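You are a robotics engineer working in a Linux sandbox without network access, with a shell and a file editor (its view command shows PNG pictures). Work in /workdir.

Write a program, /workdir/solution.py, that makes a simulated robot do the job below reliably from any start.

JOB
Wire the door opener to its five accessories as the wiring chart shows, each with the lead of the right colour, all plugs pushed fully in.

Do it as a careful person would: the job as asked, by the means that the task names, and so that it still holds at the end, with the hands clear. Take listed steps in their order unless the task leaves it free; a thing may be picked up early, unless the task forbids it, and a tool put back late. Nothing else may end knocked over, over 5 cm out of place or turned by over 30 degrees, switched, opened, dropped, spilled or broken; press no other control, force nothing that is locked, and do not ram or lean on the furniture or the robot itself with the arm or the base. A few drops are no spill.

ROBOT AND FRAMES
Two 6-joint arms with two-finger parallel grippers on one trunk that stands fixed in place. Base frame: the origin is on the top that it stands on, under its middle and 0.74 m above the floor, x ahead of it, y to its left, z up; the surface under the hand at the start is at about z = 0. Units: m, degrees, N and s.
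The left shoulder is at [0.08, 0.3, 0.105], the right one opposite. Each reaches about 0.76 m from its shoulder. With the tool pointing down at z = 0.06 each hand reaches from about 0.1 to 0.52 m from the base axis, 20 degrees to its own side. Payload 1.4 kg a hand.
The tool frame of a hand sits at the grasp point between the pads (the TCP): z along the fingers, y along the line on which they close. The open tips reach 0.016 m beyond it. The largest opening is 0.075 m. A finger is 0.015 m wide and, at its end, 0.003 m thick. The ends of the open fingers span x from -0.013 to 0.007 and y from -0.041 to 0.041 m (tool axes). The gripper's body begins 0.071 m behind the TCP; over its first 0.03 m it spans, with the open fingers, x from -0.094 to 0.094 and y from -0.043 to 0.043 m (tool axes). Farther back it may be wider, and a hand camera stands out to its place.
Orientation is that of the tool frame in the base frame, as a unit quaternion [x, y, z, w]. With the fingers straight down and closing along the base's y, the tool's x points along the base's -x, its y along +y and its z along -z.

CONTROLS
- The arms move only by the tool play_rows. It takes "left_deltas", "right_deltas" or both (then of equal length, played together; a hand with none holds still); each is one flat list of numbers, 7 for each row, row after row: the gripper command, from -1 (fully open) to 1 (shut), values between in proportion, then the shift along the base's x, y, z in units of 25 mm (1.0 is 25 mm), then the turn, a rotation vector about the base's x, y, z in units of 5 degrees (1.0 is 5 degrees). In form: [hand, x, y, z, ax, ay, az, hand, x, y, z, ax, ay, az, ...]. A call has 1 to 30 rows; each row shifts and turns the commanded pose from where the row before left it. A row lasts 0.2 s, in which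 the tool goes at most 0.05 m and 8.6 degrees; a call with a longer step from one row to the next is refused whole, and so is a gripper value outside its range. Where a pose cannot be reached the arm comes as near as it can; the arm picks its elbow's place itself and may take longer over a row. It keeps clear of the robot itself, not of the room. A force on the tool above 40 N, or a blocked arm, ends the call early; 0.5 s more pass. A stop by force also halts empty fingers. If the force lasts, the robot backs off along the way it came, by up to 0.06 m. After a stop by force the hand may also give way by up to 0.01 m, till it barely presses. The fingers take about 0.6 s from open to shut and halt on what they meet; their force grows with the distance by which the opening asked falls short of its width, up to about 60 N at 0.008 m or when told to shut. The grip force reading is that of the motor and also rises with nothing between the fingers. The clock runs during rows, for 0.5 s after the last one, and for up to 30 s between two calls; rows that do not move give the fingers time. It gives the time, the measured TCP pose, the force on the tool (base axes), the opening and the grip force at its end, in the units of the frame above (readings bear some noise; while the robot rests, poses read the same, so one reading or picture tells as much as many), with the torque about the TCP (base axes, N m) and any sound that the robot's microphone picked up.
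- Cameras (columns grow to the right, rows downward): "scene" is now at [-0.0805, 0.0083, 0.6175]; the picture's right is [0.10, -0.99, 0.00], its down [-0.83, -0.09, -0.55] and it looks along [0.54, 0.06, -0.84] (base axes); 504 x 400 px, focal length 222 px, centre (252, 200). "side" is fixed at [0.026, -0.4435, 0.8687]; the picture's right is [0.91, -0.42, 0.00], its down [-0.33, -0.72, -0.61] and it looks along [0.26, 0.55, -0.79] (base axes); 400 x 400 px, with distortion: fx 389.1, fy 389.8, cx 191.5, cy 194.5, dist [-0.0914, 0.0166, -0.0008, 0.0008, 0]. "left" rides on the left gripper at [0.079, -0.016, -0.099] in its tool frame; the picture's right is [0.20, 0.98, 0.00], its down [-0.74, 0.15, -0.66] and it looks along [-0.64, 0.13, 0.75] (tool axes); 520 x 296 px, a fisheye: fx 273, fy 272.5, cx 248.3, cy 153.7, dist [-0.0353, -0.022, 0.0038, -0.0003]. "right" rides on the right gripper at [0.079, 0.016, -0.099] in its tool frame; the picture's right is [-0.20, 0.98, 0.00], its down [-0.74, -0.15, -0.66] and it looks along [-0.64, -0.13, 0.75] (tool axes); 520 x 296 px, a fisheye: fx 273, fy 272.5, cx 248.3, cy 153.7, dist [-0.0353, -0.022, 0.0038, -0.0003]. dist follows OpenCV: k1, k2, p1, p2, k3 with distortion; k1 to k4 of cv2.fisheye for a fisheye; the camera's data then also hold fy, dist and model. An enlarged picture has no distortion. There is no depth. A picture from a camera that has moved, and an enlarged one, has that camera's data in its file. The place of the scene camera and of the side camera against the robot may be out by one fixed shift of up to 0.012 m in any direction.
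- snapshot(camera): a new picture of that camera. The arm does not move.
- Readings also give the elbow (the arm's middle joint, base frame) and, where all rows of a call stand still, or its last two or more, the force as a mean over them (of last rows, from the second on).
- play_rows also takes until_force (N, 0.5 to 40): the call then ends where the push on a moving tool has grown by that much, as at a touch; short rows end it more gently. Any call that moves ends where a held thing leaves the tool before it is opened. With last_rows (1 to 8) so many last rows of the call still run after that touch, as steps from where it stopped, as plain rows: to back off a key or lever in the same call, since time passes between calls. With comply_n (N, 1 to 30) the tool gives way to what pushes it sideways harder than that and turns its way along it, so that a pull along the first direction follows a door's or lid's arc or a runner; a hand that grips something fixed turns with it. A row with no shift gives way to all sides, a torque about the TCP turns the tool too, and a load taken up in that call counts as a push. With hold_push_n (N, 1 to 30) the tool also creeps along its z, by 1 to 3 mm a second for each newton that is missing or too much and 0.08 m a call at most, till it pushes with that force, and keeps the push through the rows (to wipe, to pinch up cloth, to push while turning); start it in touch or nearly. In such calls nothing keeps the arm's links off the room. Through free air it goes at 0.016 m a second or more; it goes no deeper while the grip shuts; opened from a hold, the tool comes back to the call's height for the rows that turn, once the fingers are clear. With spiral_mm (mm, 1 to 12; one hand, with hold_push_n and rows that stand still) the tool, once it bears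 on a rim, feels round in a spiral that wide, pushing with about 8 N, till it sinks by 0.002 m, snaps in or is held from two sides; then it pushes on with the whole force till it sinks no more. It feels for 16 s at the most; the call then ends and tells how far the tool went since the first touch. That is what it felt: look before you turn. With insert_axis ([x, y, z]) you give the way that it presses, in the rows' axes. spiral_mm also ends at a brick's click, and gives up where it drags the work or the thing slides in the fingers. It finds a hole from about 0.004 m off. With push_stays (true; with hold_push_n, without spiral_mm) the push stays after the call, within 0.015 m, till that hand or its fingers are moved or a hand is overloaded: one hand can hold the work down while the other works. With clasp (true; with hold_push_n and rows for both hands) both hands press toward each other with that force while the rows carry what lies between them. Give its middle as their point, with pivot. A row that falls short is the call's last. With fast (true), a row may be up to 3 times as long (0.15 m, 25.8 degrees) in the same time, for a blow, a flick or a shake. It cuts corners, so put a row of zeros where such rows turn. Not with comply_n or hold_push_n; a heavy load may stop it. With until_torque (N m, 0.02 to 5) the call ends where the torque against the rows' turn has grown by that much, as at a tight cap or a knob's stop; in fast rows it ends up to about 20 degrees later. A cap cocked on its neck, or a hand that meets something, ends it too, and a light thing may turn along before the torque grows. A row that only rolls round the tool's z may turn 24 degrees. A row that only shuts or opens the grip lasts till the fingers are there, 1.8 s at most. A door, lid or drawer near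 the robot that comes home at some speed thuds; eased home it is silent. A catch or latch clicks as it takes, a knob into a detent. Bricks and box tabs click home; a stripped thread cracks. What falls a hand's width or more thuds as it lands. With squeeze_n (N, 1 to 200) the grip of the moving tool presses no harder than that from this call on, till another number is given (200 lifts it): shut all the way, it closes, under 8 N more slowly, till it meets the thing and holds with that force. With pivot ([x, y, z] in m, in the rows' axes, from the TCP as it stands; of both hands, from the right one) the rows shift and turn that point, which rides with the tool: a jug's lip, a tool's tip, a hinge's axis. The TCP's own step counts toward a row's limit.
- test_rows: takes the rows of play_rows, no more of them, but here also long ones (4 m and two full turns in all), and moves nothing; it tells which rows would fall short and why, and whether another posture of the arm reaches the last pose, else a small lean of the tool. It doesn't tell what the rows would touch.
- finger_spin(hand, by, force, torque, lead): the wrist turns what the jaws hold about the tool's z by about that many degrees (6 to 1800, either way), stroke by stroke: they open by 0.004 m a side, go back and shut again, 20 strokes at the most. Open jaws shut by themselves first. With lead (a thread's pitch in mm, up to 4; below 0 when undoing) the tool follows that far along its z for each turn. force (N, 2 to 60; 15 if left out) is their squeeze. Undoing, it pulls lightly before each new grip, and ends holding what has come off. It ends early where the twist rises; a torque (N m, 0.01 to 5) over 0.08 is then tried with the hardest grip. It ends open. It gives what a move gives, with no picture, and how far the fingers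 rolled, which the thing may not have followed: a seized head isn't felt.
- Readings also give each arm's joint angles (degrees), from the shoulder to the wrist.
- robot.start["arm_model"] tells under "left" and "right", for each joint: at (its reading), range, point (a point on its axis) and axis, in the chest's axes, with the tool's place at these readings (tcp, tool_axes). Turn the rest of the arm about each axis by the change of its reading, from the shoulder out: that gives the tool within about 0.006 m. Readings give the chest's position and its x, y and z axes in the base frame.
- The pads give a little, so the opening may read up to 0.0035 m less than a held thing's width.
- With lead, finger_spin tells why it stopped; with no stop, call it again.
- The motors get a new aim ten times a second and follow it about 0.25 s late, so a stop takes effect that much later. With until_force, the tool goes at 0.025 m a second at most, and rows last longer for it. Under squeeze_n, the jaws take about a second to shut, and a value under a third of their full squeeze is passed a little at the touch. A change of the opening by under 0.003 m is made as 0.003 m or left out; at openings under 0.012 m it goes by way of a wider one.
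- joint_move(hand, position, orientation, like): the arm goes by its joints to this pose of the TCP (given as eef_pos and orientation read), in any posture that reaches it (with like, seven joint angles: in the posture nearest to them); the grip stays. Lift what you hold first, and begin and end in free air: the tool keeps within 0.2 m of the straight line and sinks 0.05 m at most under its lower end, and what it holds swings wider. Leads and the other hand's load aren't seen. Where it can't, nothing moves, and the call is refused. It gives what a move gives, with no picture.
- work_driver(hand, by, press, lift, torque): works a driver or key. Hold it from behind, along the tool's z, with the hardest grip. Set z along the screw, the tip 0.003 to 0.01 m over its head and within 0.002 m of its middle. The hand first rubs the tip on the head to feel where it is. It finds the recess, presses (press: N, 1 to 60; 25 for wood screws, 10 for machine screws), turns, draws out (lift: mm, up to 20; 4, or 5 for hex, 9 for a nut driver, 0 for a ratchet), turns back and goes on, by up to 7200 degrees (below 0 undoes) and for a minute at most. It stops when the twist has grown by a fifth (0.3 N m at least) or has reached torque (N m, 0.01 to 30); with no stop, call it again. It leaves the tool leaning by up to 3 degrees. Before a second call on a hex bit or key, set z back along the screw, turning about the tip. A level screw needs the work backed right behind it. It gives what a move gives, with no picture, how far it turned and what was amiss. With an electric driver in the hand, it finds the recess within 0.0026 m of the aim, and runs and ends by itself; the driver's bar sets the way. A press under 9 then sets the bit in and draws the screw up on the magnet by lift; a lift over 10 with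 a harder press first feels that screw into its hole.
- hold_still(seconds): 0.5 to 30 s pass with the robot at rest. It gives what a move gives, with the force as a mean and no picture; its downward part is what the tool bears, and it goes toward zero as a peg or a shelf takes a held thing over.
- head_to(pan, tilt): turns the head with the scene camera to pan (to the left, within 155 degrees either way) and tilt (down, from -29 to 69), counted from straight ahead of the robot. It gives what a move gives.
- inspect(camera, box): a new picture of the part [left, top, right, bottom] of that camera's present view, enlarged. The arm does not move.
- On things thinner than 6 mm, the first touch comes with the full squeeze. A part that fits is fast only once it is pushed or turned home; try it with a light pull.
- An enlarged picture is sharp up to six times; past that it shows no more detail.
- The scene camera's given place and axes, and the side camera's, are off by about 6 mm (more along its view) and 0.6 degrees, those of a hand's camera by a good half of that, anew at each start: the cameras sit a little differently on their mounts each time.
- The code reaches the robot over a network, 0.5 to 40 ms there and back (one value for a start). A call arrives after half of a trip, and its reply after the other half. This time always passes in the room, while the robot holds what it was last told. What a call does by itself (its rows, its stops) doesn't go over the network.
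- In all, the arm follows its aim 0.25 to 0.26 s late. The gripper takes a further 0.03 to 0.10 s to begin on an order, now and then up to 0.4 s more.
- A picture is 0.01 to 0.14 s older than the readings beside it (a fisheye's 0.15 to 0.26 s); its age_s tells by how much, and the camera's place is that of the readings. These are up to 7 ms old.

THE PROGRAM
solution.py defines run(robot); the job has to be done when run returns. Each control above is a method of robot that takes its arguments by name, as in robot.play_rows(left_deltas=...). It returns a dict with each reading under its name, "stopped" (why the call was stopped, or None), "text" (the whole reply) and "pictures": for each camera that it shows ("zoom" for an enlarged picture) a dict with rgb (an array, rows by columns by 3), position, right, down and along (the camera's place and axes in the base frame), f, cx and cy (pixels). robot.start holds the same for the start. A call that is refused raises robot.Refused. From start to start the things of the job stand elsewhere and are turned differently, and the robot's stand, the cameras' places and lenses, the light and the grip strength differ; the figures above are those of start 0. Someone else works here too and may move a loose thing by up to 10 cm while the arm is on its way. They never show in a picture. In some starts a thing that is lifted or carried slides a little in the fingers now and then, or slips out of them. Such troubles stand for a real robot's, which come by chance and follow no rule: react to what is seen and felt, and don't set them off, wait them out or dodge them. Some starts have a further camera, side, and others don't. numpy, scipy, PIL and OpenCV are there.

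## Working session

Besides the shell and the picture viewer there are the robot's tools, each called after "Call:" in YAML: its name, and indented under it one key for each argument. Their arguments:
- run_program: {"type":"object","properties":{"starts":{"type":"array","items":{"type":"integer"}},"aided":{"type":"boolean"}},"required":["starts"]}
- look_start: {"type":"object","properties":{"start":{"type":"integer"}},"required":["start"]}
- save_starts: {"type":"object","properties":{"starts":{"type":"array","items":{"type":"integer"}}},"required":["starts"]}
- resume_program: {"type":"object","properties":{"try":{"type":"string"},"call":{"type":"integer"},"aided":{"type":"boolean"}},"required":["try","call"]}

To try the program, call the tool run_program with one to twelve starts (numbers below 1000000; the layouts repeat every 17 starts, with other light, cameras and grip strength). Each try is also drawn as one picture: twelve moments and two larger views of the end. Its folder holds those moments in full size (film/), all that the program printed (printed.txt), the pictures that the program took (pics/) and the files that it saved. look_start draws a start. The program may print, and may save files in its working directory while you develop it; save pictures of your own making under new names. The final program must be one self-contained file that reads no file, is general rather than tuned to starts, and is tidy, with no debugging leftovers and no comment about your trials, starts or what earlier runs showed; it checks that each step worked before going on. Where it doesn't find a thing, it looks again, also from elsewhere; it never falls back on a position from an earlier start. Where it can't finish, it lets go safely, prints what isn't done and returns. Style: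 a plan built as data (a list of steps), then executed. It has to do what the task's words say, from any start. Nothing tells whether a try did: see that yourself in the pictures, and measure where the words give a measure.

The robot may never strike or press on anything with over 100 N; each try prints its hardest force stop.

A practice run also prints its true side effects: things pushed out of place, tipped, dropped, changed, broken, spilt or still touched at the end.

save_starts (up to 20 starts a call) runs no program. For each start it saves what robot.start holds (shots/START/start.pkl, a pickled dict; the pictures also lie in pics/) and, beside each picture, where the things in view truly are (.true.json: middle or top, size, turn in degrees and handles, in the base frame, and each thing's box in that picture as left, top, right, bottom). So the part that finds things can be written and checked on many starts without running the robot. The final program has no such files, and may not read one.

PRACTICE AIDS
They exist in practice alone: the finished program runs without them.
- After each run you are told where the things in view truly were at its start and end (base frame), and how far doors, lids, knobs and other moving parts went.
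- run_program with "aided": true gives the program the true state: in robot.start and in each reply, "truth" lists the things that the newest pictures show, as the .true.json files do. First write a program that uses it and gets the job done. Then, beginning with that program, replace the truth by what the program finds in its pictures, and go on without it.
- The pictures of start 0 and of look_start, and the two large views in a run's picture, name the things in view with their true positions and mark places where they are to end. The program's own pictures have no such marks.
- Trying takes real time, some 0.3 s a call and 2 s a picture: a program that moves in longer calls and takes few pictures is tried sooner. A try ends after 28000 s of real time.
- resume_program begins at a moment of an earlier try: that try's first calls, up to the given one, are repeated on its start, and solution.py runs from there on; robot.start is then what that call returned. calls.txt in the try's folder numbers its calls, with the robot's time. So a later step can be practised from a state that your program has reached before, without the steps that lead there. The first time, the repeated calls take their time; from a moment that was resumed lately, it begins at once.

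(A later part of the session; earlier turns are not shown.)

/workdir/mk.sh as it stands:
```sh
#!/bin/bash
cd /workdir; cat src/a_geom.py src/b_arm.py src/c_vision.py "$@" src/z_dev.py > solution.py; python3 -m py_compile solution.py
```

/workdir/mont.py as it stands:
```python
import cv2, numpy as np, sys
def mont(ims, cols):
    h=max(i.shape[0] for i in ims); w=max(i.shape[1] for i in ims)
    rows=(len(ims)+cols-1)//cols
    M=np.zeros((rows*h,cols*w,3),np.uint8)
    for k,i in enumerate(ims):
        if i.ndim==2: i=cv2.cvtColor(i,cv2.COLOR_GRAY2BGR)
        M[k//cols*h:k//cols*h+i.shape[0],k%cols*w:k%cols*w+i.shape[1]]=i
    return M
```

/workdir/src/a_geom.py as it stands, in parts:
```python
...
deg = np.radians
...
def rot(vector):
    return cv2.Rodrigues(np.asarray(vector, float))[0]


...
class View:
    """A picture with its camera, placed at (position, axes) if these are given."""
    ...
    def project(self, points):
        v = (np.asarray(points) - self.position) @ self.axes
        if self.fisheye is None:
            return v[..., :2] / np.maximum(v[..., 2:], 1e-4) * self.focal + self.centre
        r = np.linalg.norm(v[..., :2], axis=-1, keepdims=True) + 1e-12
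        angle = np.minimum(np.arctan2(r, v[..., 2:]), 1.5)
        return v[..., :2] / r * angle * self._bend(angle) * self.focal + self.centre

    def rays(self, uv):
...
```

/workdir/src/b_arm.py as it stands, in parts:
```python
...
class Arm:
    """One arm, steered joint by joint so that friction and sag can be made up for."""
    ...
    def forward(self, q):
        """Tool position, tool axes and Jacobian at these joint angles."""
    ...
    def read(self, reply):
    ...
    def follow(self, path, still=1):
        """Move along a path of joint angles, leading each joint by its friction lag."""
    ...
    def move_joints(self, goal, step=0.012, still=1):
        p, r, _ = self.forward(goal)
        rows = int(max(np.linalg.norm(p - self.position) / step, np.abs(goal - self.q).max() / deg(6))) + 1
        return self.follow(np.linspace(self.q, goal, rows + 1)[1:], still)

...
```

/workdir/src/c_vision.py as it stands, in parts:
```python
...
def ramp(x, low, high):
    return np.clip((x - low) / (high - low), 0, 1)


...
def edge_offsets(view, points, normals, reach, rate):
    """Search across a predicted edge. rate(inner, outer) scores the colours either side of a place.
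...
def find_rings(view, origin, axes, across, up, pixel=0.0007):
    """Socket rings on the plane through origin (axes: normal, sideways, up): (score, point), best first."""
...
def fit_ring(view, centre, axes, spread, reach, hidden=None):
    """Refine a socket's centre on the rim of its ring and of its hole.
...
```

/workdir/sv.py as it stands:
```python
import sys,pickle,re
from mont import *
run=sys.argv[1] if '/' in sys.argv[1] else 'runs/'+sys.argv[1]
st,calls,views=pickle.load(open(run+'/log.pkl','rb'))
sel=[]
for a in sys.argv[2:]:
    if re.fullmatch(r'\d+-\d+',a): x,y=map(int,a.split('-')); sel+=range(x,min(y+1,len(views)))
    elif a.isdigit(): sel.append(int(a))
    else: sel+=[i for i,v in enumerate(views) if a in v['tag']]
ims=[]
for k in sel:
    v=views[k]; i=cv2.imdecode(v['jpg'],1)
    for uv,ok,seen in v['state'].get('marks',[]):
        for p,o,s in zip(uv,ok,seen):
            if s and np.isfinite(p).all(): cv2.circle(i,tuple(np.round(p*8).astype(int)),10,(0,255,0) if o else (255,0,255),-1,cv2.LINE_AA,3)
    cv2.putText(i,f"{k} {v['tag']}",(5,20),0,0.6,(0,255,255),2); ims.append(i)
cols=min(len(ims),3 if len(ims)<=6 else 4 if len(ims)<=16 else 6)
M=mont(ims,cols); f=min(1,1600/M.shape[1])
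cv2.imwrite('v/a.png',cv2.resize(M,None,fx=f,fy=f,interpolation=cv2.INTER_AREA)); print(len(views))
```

View /workdir/v/a.png

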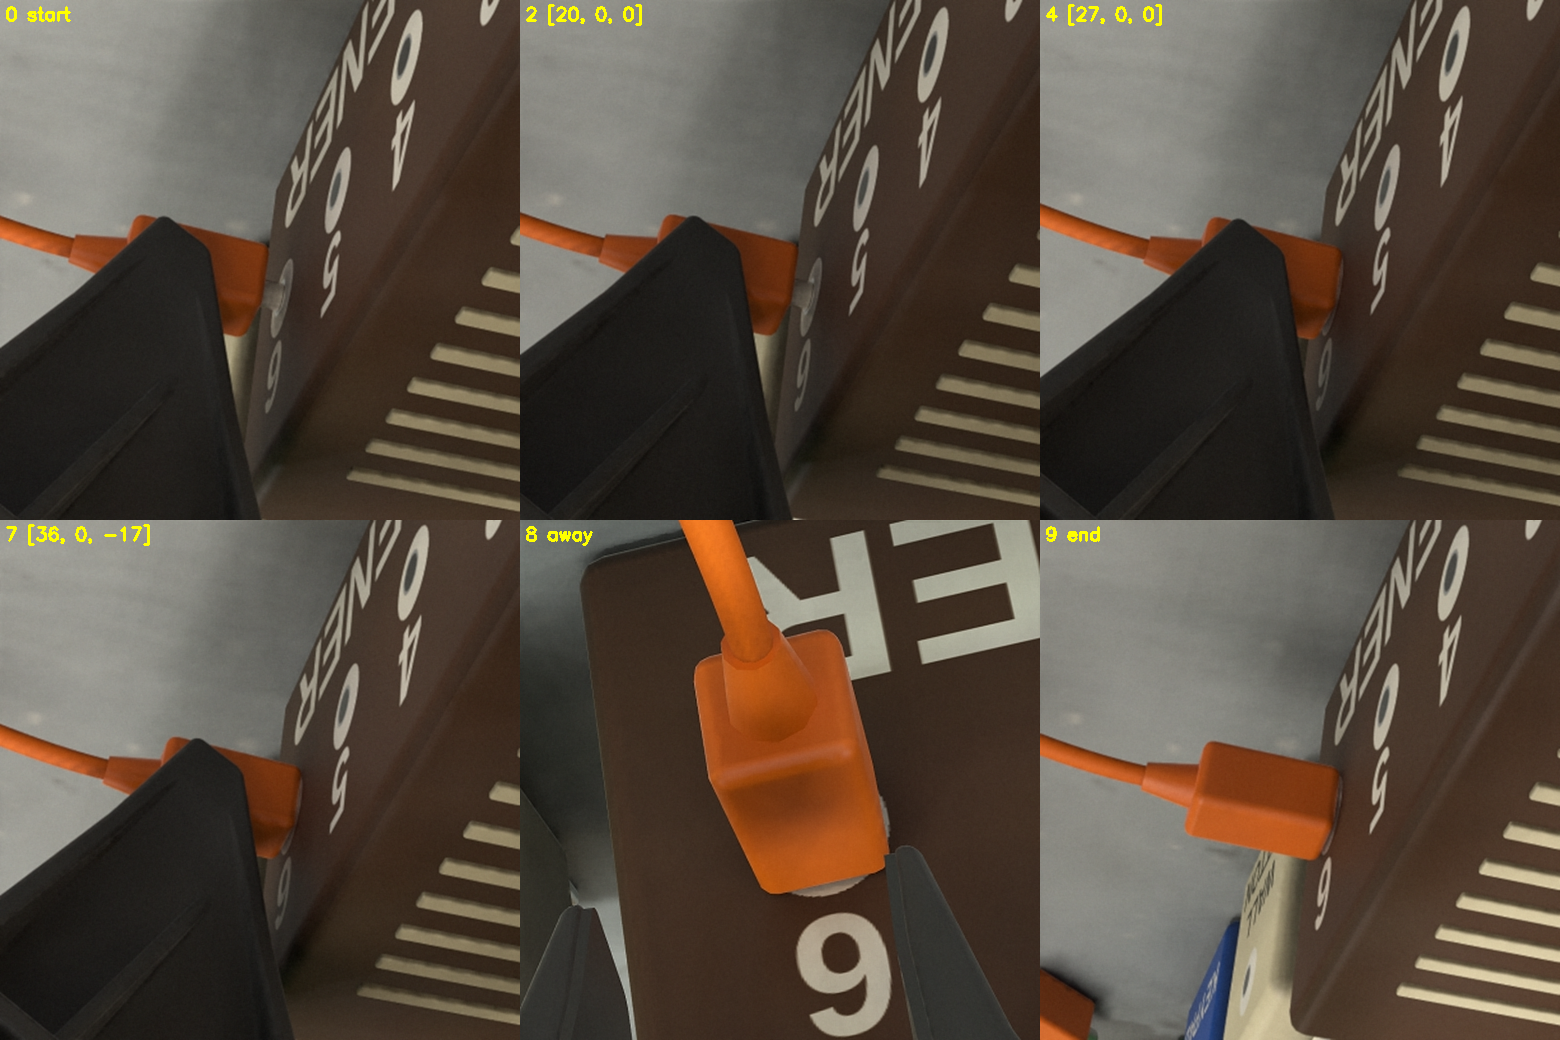

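```bash
cd /workdir && cat > dev.py <<'E'
import pickle, numpy as np, cv2, glob, sys
for f in ('a_geom','b_arm','c_vision'): exec(open('/workdir/src/%s.py'%f).read())
np.set_printoptions(precision=2,suppress=True,linewidth=200)
def note(*a): pass
def keep(*a,**k): pass
def load(run):
    st,calls,views=pickle.load(open(glob.glob('/workdir/runs/%s*'%run)[0]+'/log.pkl','rb'))
    out=[]
    for v in views:
        V=View.__new__(View); V.__dict__.update(v['state']); V.image=np.float32(cv2.imdecode(v['jpg'],1)[:,:,::-1]); V.tag=v['tag']; V.extra=v['extra']; V.marks=[]; out.append(V)
    return st,calls,out
E
cat > an6.py <<'E'
from dev import *
from scipy.optimize import least_squares
st,calls,V=load('010')
def rim(v,c):
    turn=np.linspace(0,2*np.pi,96,endpoint=False); circ=np.c_[0*turn,np.cos(turn),np.sin(turn)]
    rate=lambda i,o,*_: ramp(i.min(-1)/(o.min(-1)+1),1.0,1.15)
    uv,ac,off,s=edge_offsets(v,c+circ*0.008,circ,8,rate)
    return v.rays(uv+ac*off[:,None])[s>8]
def cone(v,c,rays):
    def res(x):
        n=rot([0,x[3],x[4]])[:,0]; p=v.position+rays*(((x[:3]-v.position)@n)/(rays@n))[:,None]
        return np.r_[(np.linalg.norm(p-x[:3],axis=1)-0.008)/0.00005,x[3:]/0.1]
    r=least_squares(res,np.r_[c,0,0],loss='cauchy',x_scale=[.001]*3+[.01]*2)
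    return r.x,np.median(abs(r.fun))*0.05
groups={}
for v in V:
    if v.tag.startswith('cal'):
        c=v.extra['c']; x,e=cone(v,c,rim(v,c)); print(v.tag,c*1000,x[:3]*1000,np.degrees(x[3:]),round(e,3))
        groups.setdefault(v.tag.split()[1],[]).append((int(v.tag.split()[2]),x[:3],v.position))
for i,v in enumerate(V):
    if v.tag=='ring':
        s=np.array([0.416,-0.308,0.049]) if i<28 else np.array([0.415,-0.049,0.048])
        c,ok=fit_ring(v,find_rings(v,s,np.eye(3),(-.015,.015),(-.015,.015))[0][1],np.eye(3),(0.005,0.02),0.003)
        x,e=cone(v,c,rim(v,c)); print(i,v.tag,c*1000,x[:3]*1000,np.degrees(x[3:]),round(e,3),np.linalg.norm(x[:3]-v.position))
for g,L in groups.items():
    print(g,[(a[0],b[0],round(np.linalg.norm(a[1]-b[1])*1000,1)) for a,b in zip(L,L[1:])])
E
python3 an6.py; python3 -c "
import pickle;st=pickle.load(open('shots/0/start.pkl','rb'));print(st['arm_model']['left']['range'])"
```

```text
cal 0.2 0 [418.52 335.72  48.49] [417.25 334.75  49.03] [-1.65 -0.28] 0.011
cal 0.2 1 [416.06 240.35  48.9 ] [414.16 239.79  49.7 ] [-2.16 -0.53] 0.011
cal 0.2 3 [409.19 106.49  50.45] [408.74 106.66  50.63] [-1.84 -1.84] 0.013
cal 0.2 4 [408.32  66.73  50.3 ] [408.87  66.41  50.05] [-0.97 -1.38] 0.011
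cal 0.1 1 [414.9  239.48  46.13] [413.82 238.65  46.6 ] [-0.83 -0.47] 0.011
cal 0.1 2 [411.91 143.25  47.87] [410.82 142.93  48.34] [-0.56 -1.15] 0.013
cal 0.1 3 [409.7  103.22  49.04] [408.03 103.05  49.76] [-1.82 -0.87] 0.014
cal 0.1 4 [409.65  63.4   49.21] [409.18  63.45  49.41] [-0.7  -1.33] 0.012
cal 0.1 5 [409.09  23.5   49.65] [408.42  23.75  49.95] [-0.49 -0.99] 0.01
cal 0.1 6 [406.45 -15.38  50.99] [407.1  -15.71  50.7 ] [-0.49 -1.35] 0.01
cal -0.08 4 [420.58  72.37  54.48] [417.44  70.27  55.69] [-0.47 -2.26] 0.012
cal -0.08 5 [417.54  31.75  53.17] [415.41  30.73  54.01] [-0.37 -2.29] 0.01
cal -0.08 7 [412.48 -48.26  50.76] [411.9 -48.3  51. ] [-0.27 -2.17] 0.01
cal -0.08 8 [ 407.23 -126.95   48.9 ] [ 408.39 -127.3    48.39] [ 0.6  -1.56] 0.012
cal -0.08 9 [ 402.57 -209.08   46.7 ] [ 404.14 -210.24   45.98] [-0.01 -1.51] 0.01
cal -0.18 7 [418.45 -49.64  53.69] [416.25 -50.88  54.57] [-0.64 -1.78] 0.01
cal -0.18 9 [ 409.77 -214.23   50.05] [ 410.55 -214.42   49.71] [ 0.4  -1.29] 0.013
cal -0.18 10 [ 406.27 -302.66   47.38] [ 407.74 -303.69   46.7 ] [-0.61 -2.04] 0.01
18 ring [ 417.59 -309.07   52.46] [ 416.6  -308.97   52.79] [-1.83 -2.07] 0.01 0.19868302757467382
23 ring [ 410.81 -307.84   48.81] [ 417.77 -308.98   46.59] [ 0.22 -8.84] 0.031 0.18728256624913878
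30 ring [411.46 -48.53  50.41] [411.33 -48.5   50.46] [-0.57 -2.48] 0.012 0.19282719818041688
35 ring [409.25 -48.39  49.04] [409.39 -48.39  48.99] [-0.52 -2.26] 0.015 0.18003718898973653
0.2 [(0, 1, np.float64(95.0)), (1, 3, np.float64(133.2)), (3, 4, np.float64(40.3))]
0.1 [(1, 2, np.float64(95.8)), (2, 3, np.float64(40.0)), (3, 4, np.float64(39.6)), (4, 5, np.float64(39.7)), (5, 6, np.float64(39.5))]
-0.08 [(4, 5, np.float64(39.6)), (5, 7, np.float64(79.2)), (7, 8, np.float64(79.1)), (8, 9, np.float64(83.1))]
-0.18 [(7, 9, np.float64(163.7)), (9, 10, np.float64(89.4))]
[[-148.0, 173.0], [-88.0, 118.0], [0.0, 0.0], [2.0, 175.0], [-88.0, 88.0], [2.0, 178.0], [-118.0, 118.0]]
```

```bash
cd /workdir && ls shots/0; python3 - <<'E'
from dev import *
from mont import mont
ims=[];im2=[]
for s in range(17):
    st=pickle.load(open(f'shots/{s}/start.pkl','rb'))
    if s<12: ims.append(st['pictures']['scene']['rgb'][:,:,::-1])
    if s<6: im2+= [st['pictures'][k]['rgb'][:,:,::-1] for k in ('left','right')]
cv2.imwrite('v/a.png',cv2.resize(mont(ims,4),None,fx=0.8,fy=0.8,interpolation=cv2.INTER_AREA))
cv2.imwrite('v/b.png',cv2.resize(mont(im2,4),None,fx=0.75,fy=0.75,interpolation=cv2.INTER_AREA))
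E
```

```text
pics
start.pkl
```

View /workdir/v/a.png

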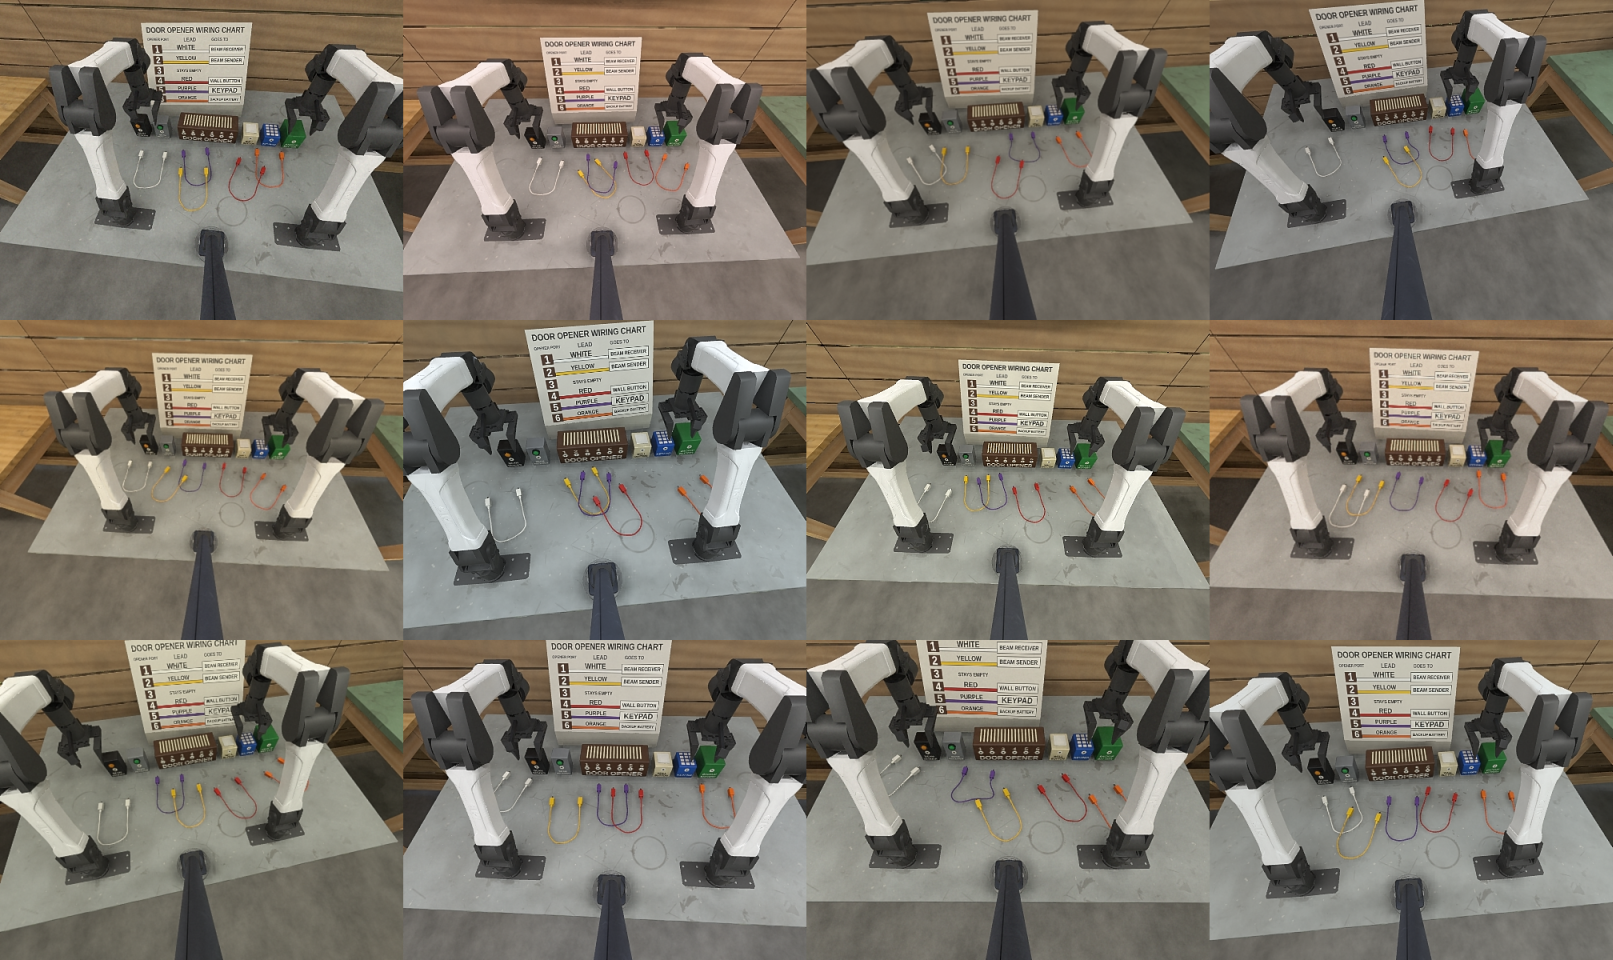

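View /workdir/v/b.png

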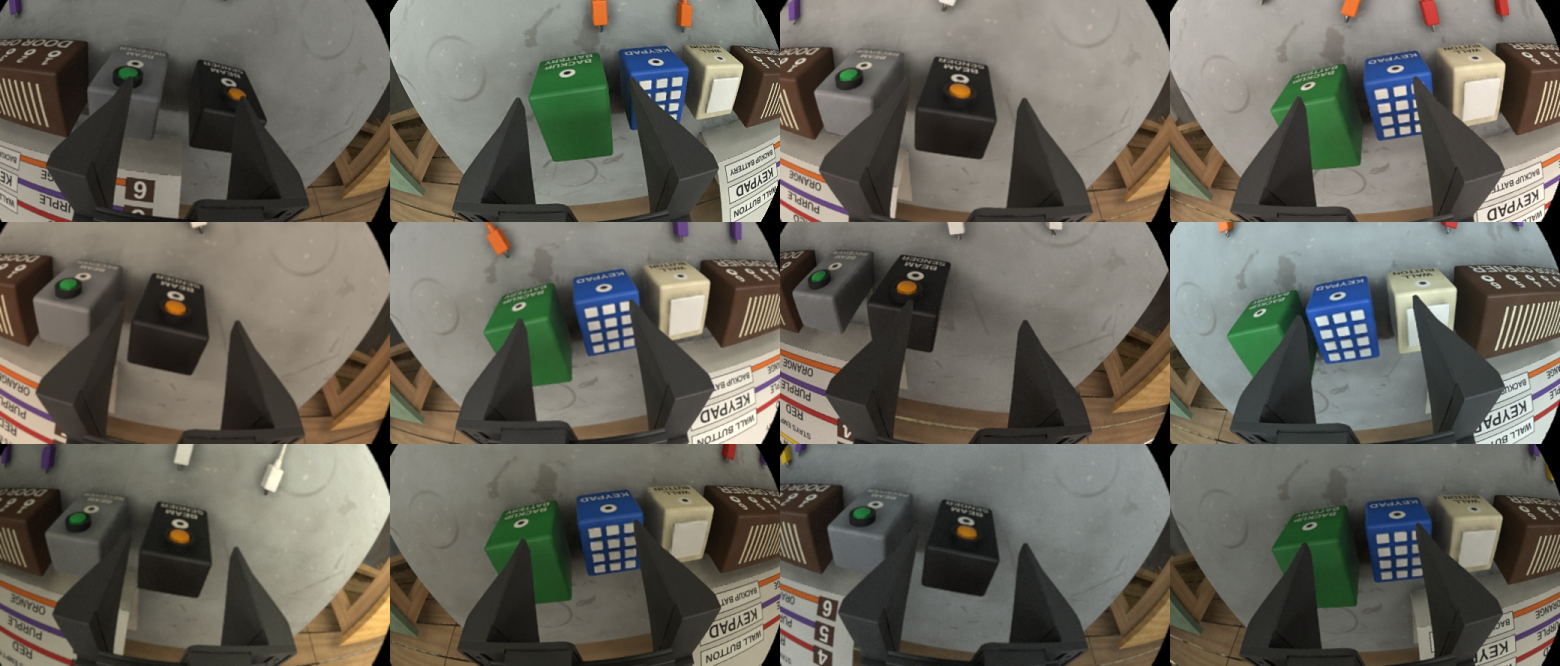

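```bash
cd /workdir && cat > src/x5.py <<'E'
class Head:
    def __init__(self, robot):
        self.robot = robot
        robot.head_to(pan=0, tilt=50)
        self.whole = View(robot.snapshot(camera="scene")["pictures"]["scene"])
    def look(self, point, half):
        depth = (point - self.whole.position) @ self.whole.axes[:, 2]
        reach = self.whole.size / 2 * np.clip(2 * half * self.whole.focal[0] / depth / self.whole.size[0], 1 / 6, 1)
        uv = np.clip(self.whole.project(point), reach, self.whole.size - reach)
        box = [int(round(x)) for x in np.r_[uv - reach, uv + reach]]
        return View(self.robot.inspect(camera="scene", box=box)["pictures"]["zoom"])
def run(robot):
    for side,sg in (('left',1),('right',-1)):
        A=Arm(robot,side); A.grip=1-2*0.04/0.075
        up=deg([0,15,75,60,90,0]); park=deg([80*sg,20,95,65,90,0])
        A.follow(np.r_[np.linspace(A.q,up,5)[1:],np.linspace(up,park,14)[1:]],2)
        note(side,A.position*1000,A.gap*1000)
        keep(A.look(A.position+A.axes@[0,0,0.012],0.035),'tips '+side,p=A.position,R=A.axes,gap=A.gap)
    H=Head(robot); keep(H.whole,'whole')
    for y in (0.42,0.14,-0.14,-0.42): keep(H.look(np.array([0.32,y,0]),0.19),'tile',truth=REC.last.get('truth'))
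    keep(H.look(np.array([0.65,0.02,0.18]),0.36),'chart')
E
./mk.sh src/x5.py
```

```text
(no output)
```

Call:
run_program:
  starts: [0]

```text
start 0: the program ran to its end; ended at 11 s after 11 calls; force stops 0; side effects: none; picture: runs/013_start0/film.png
truly, at the start (base frame, m): yellow lead middle [0.161, 0.079, 0.003]; yellow plug middle [0.261, 0.04, 0.008], turned -83.0 degrees; yellow plug middle [0.25, 0.139, 0.008], turned -83.0 degrees; white lead middle [0.222, 0.265, 0.003]; white plug middle [0.319, 0.217, 0.008], turned -89.0 degrees; white plug middle [0.316, 0.317, 0.008], turned -89.0 degrees; red lead middle [0.215, -0.102, 0.003]; red plug middle [0.321, -0.087, 0.008], turned -110.0 degrees; red plug middle [0.287, -0.181, 0.008], turned -110.0 degrees; purple lead middle [0.254, 0.071, 0.003]; purple plug middle [0.336, 0.142, 0.008], turned -77.0 degrees; purple plug middle [0.358, 0.044, 0.008], turned -77.0 degrees; orange lead middle [0.275, -0.207, 0.003]; orange plug middle [0.373, -0.163, 0.008], turned -94.0 degrees; orange plug middle [0.366, -0.263, 0.008], turned -94.0 degrees; wiring chart middle [0.66, 0.119, 0.168], turned -85.0 degrees
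truly, at the end (base frame, m): yellow lead middle [0.161, 0.079, 0.003]; yellow plug middle [0.261, 0.04, 0.008], turned -83.0 degrees; yellow plug middle [0.25, 0.139, 0.008], turned -83.0 degrees; white lead middle [0.222, 0.265, 0.003]; white plug middle [0.319, 0.217, 0.008], turned -89.0 degrees; white plug middle [0.316, 0.317, 0.008], turned -89.0 degrees; red lead middle [0.215, -0.102, 0.003]; red plug middle [0.321, -0.087, 0.008], turned -110.0 degrees; purple lead middle [0.254, 0.071, 0.003]; purple plug middle [0.336, 0.142, 0.008], turned -77.0 degrees; purple plug middle [0.358, 0.044, 0.008], turned -77.0 degrees; orange lead middle [0.275, -0.207, 0.003]; orange plug middle [0.373, -0.163, 0.008], turned -94.0 degrees; orange plug middle [0.366, -0.263, 0.008], turned -94.0 degrees
```

```bash
cd /workdir && R=$(ls -d runs/* | tail -1); echo $R; cat $R/notes.txt | grep -v "\[view" | cut -c1-200; python3 sv.py $R 0-7
```

```text
runs/013_start0
left [113.2  -7.9  63.5] 40.10
right [ 110.8 -608.6   65.6] 40.10
8
```

View /workdir/v/a.png

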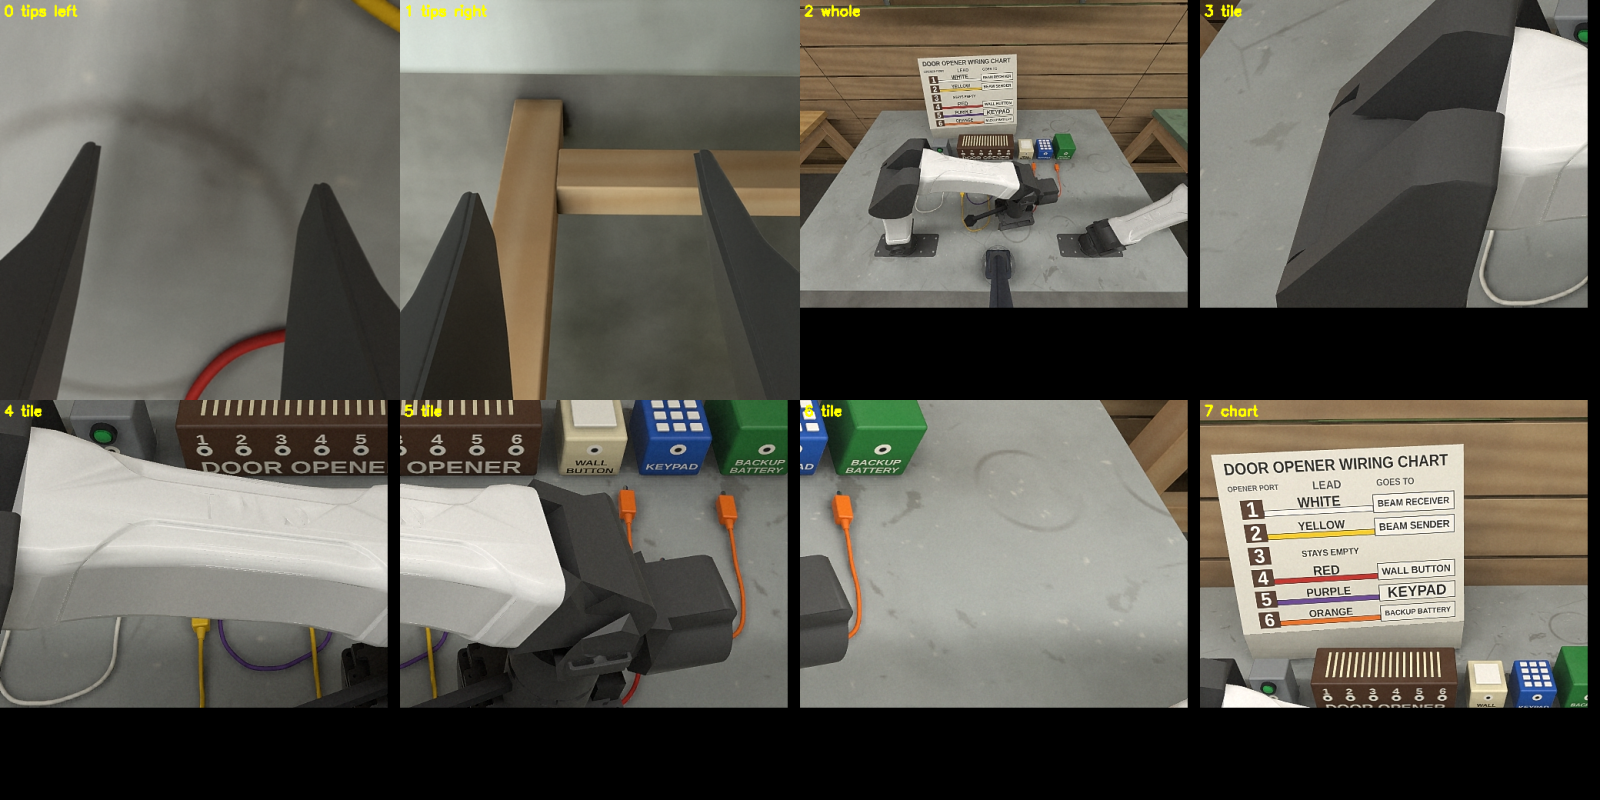

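```bash
cd /workdir && python3 - <<'E'
from dev import *
class R: start=pickle.load(open('shots/0/start.pkl','rb'))
for side in ('left','right'):
    A=Arm(R,side); print(A.joint_axes, A.points)
    for q in ([0,15,75,60,90,0],[-85,15,75,60,90,0],[-85,20,70,60,90,0],[-40,0,85,85,90,0],[-40,5,85,75,90,0]):
        p,r,_=A.forward(deg(q)); print(q,p,r[:,2])
E
python3 - <<'E'
s=open('/workdir/src/x5.py').read()
i=s.index('def run')
s=s[:i]+'''def run(robot):
    for side,sg in (('left',1),('right',-1)):
        A=Arm(robot,side); A.grip=1-2*0.04/0.075
        up=deg([0,15,75,65,90,0]); over=deg([-30,-3,92,85,90,0]); park=deg([-85,15,75,60,90,0])
        A.follow(np.r_[np.linspace(A.q,up,4)[1:],np.linspace(up,over,7)[1:]],2)
        note(side,A.position*1000,A.gap*1000)
        keep(A.look(A.position+A.axes@[0,0,0.012],0.035),'tips '+side,p=A.position,R=A.axes,gap=A.gap)
        A.move_joints(park,0.04)
    H=Head(robot); keep(H.whole,'whole',truth=REC.last.get('truth'))
    for y in (0.42,0.14,-0.14,-0.42): keep(H.look(np.array([0.34,y,0]),0.21),'tile')
    keep(H.look(np.array([0.65,0.02,0.18]),0.38),'chart')
'''
open('/workdir/src/x5.py','w').write(s)
E
./mk.sh src/x5.py
```

```text
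[[ 0.    0.   -1.  ]
 [ 0.01  1.    0.  ]
 [ 0.01  1.    0.  ]
 [ 0.01  1.    0.  ]
 [ 1.   -0.01  0.01]
 [-0.01  0.01  1.  ]] [[0.06 0.3  0.06]
 [0.08 0.3  0.11]
 [0.19 0.3  0.35]
 [0.44 0.3  0.36]
 [0.48 0.29 0.29]
 [0.44 0.29 0.25]]
[0, 15, 75, 60, 90, 0] [0.48 0.3  0.19] [ 0.5   0.   -0.87]
[-85, 15, 75, 60, 90, 0] [0.1  0.71 0.19] [ 0.04  0.5  -0.87]
[-85, 20, 70, 60, 90, 0] [0.1  0.74 0.18] [ 0.04  0.5  -0.87]
[-40, 0, 85, 85, 90, 0] [0.26 0.47 0.21] [ 0.13  0.11 -0.98]
[-40, 5, 85, 75, 90, 0] [0.3  0.5  0.18] [ 0.2   0.17 -0.97]
[[ 0.    0.    1.  ]
 [-0.01  1.    0.  ]
 [-0.01  1.    0.  ]
 [-0.01  1.    0.  ]
 [-1.   -0.01  0.01]
 [-0.01  0.01 -1.  ]] [[ 0.06 -0.3   0.06]
 [ 0.08 -0.3   0.11]
 [ 0.19 -0.3   0.34]
 [ 0.44 -0.3   0.36]
 [ 0.48 -0.3   0.29]
 [ 0.44 -0.3   0.26]]
[0, 15, 75, 60, 90, 0] [ 0.48 -0.3   0.19] [ 0.5  -0.   -0.87]
[-85, 15, 75, 60, 90, 0] [ 0.1  -0.71  0.19] [ 0.04 -0.5  -0.87]
[-85, 20, 70, 60, 90, 0] [ 0.1  -0.74  0.18] [ 0.04 -0.5  -0.87]
[-40, 0, 85, 85, 90, 0] [ 0.26 -0.47  0.21] [ 0.13 -0.11 -0.98]
[-40, 5, 85, 75, 90, 0] [ 0.3  -0.5   0.18] [ 0.2  -0.17 -0.97]
```

Call:
run_program:
  starts: [10]
  aided: true

```text
start 10: the program ran to its end; ended at 14 s after 13 calls; force stops 0; side effects: none; picture: runs/014_start10/film.png
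truly, at the start (base frame, m): yellow lead middle [0.162, 0.013, 0.003]; yellow plug middle [0.27, 0.009, 0.008], turned -65.0 degrees; yellow plug middle [0.227, 0.099, 0.008], turned -65.0 degrees; white lead middle [0.31, 0.431, 0.003]; white plug middle [0.36, 0.336, 0.008], turned -125.0 degrees; white plug middle [0.417, 0.418, 0.008], turned -125.0 degrees; red lead middle [0.223, -0.199, 0.003]; red plug middle [0.284, -0.11, 0.008], turned -62.0 degrees; red plug middle [0.331, -0.199, 0.008], turned -62.0 degrees; purple lead middle [0.271, 0.126, 0.006]; purple plug middle [0.362, 0.158, 0.008], turned -100.0 degrees; purple plug middle [0.345, 0.059, 0.008], turned -100.0 degrees; orange lead middle [0.176, -0.359, 0.003]; orange plug middle [0.245, -0.277, 0.008], turned -68.0 degrees; orange plug middle [0.283, -0.369, 0.008], turned -68.0 degrees; wiring chart middle [0.654, 0.09, 0.168], turned -92.0 degrees
truly, at the end (base frame, m): yellow lead middle [0.162, 0.013, 0.003]; yellow plug middle [0.27, 0.009, 0.008], turned -65.0 degrees; yellow plug middle [0.227, 0.099, 0.008], turned -65.0 degrees; white lead middle [0.31, 0.431, 0.003]; white plug middle [0.36, 0.336, 0.008], turned -125.0 degrees; white plug middle [0.417, 0.418, 0.008], turned -125.0 degrees; red lead middle [0.223, -0.199, 0.003]; red plug middle [0.284, -0.11, 0.008], turned -62.0 degrees; red plug middle [0.331, -0.199, 0.008], turned -62.0 degrees; purple lead middle [0.271, 0.126, 0.006]; purple plug middle [0.362, 0.158, 0.008], turned -100.0 degrees; purple plug middle [0.345, 0.059, 0.008], turned -100.0 degrees; orange lead middle [0.176, -0.359, 0.003]; orange plug middle [0.245, -0.277, 0.008], turned -68.0 degrees; orange plug middle [0.283, -0.369, 0.008],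 turned -68.0 degrees
```

```bash
cd /workdir && R=$(ls -d runs/* | tail -1); echo $R; cat $R/notes.txt | grep -v "\[view" | cut -c1-200; python3 sv.py $R 0-7
```

```text
runs/014_start10
left [259.7 415.3 189.6] 40.00
right [ 258.5 -416.1  188.6] 40.00
8
```

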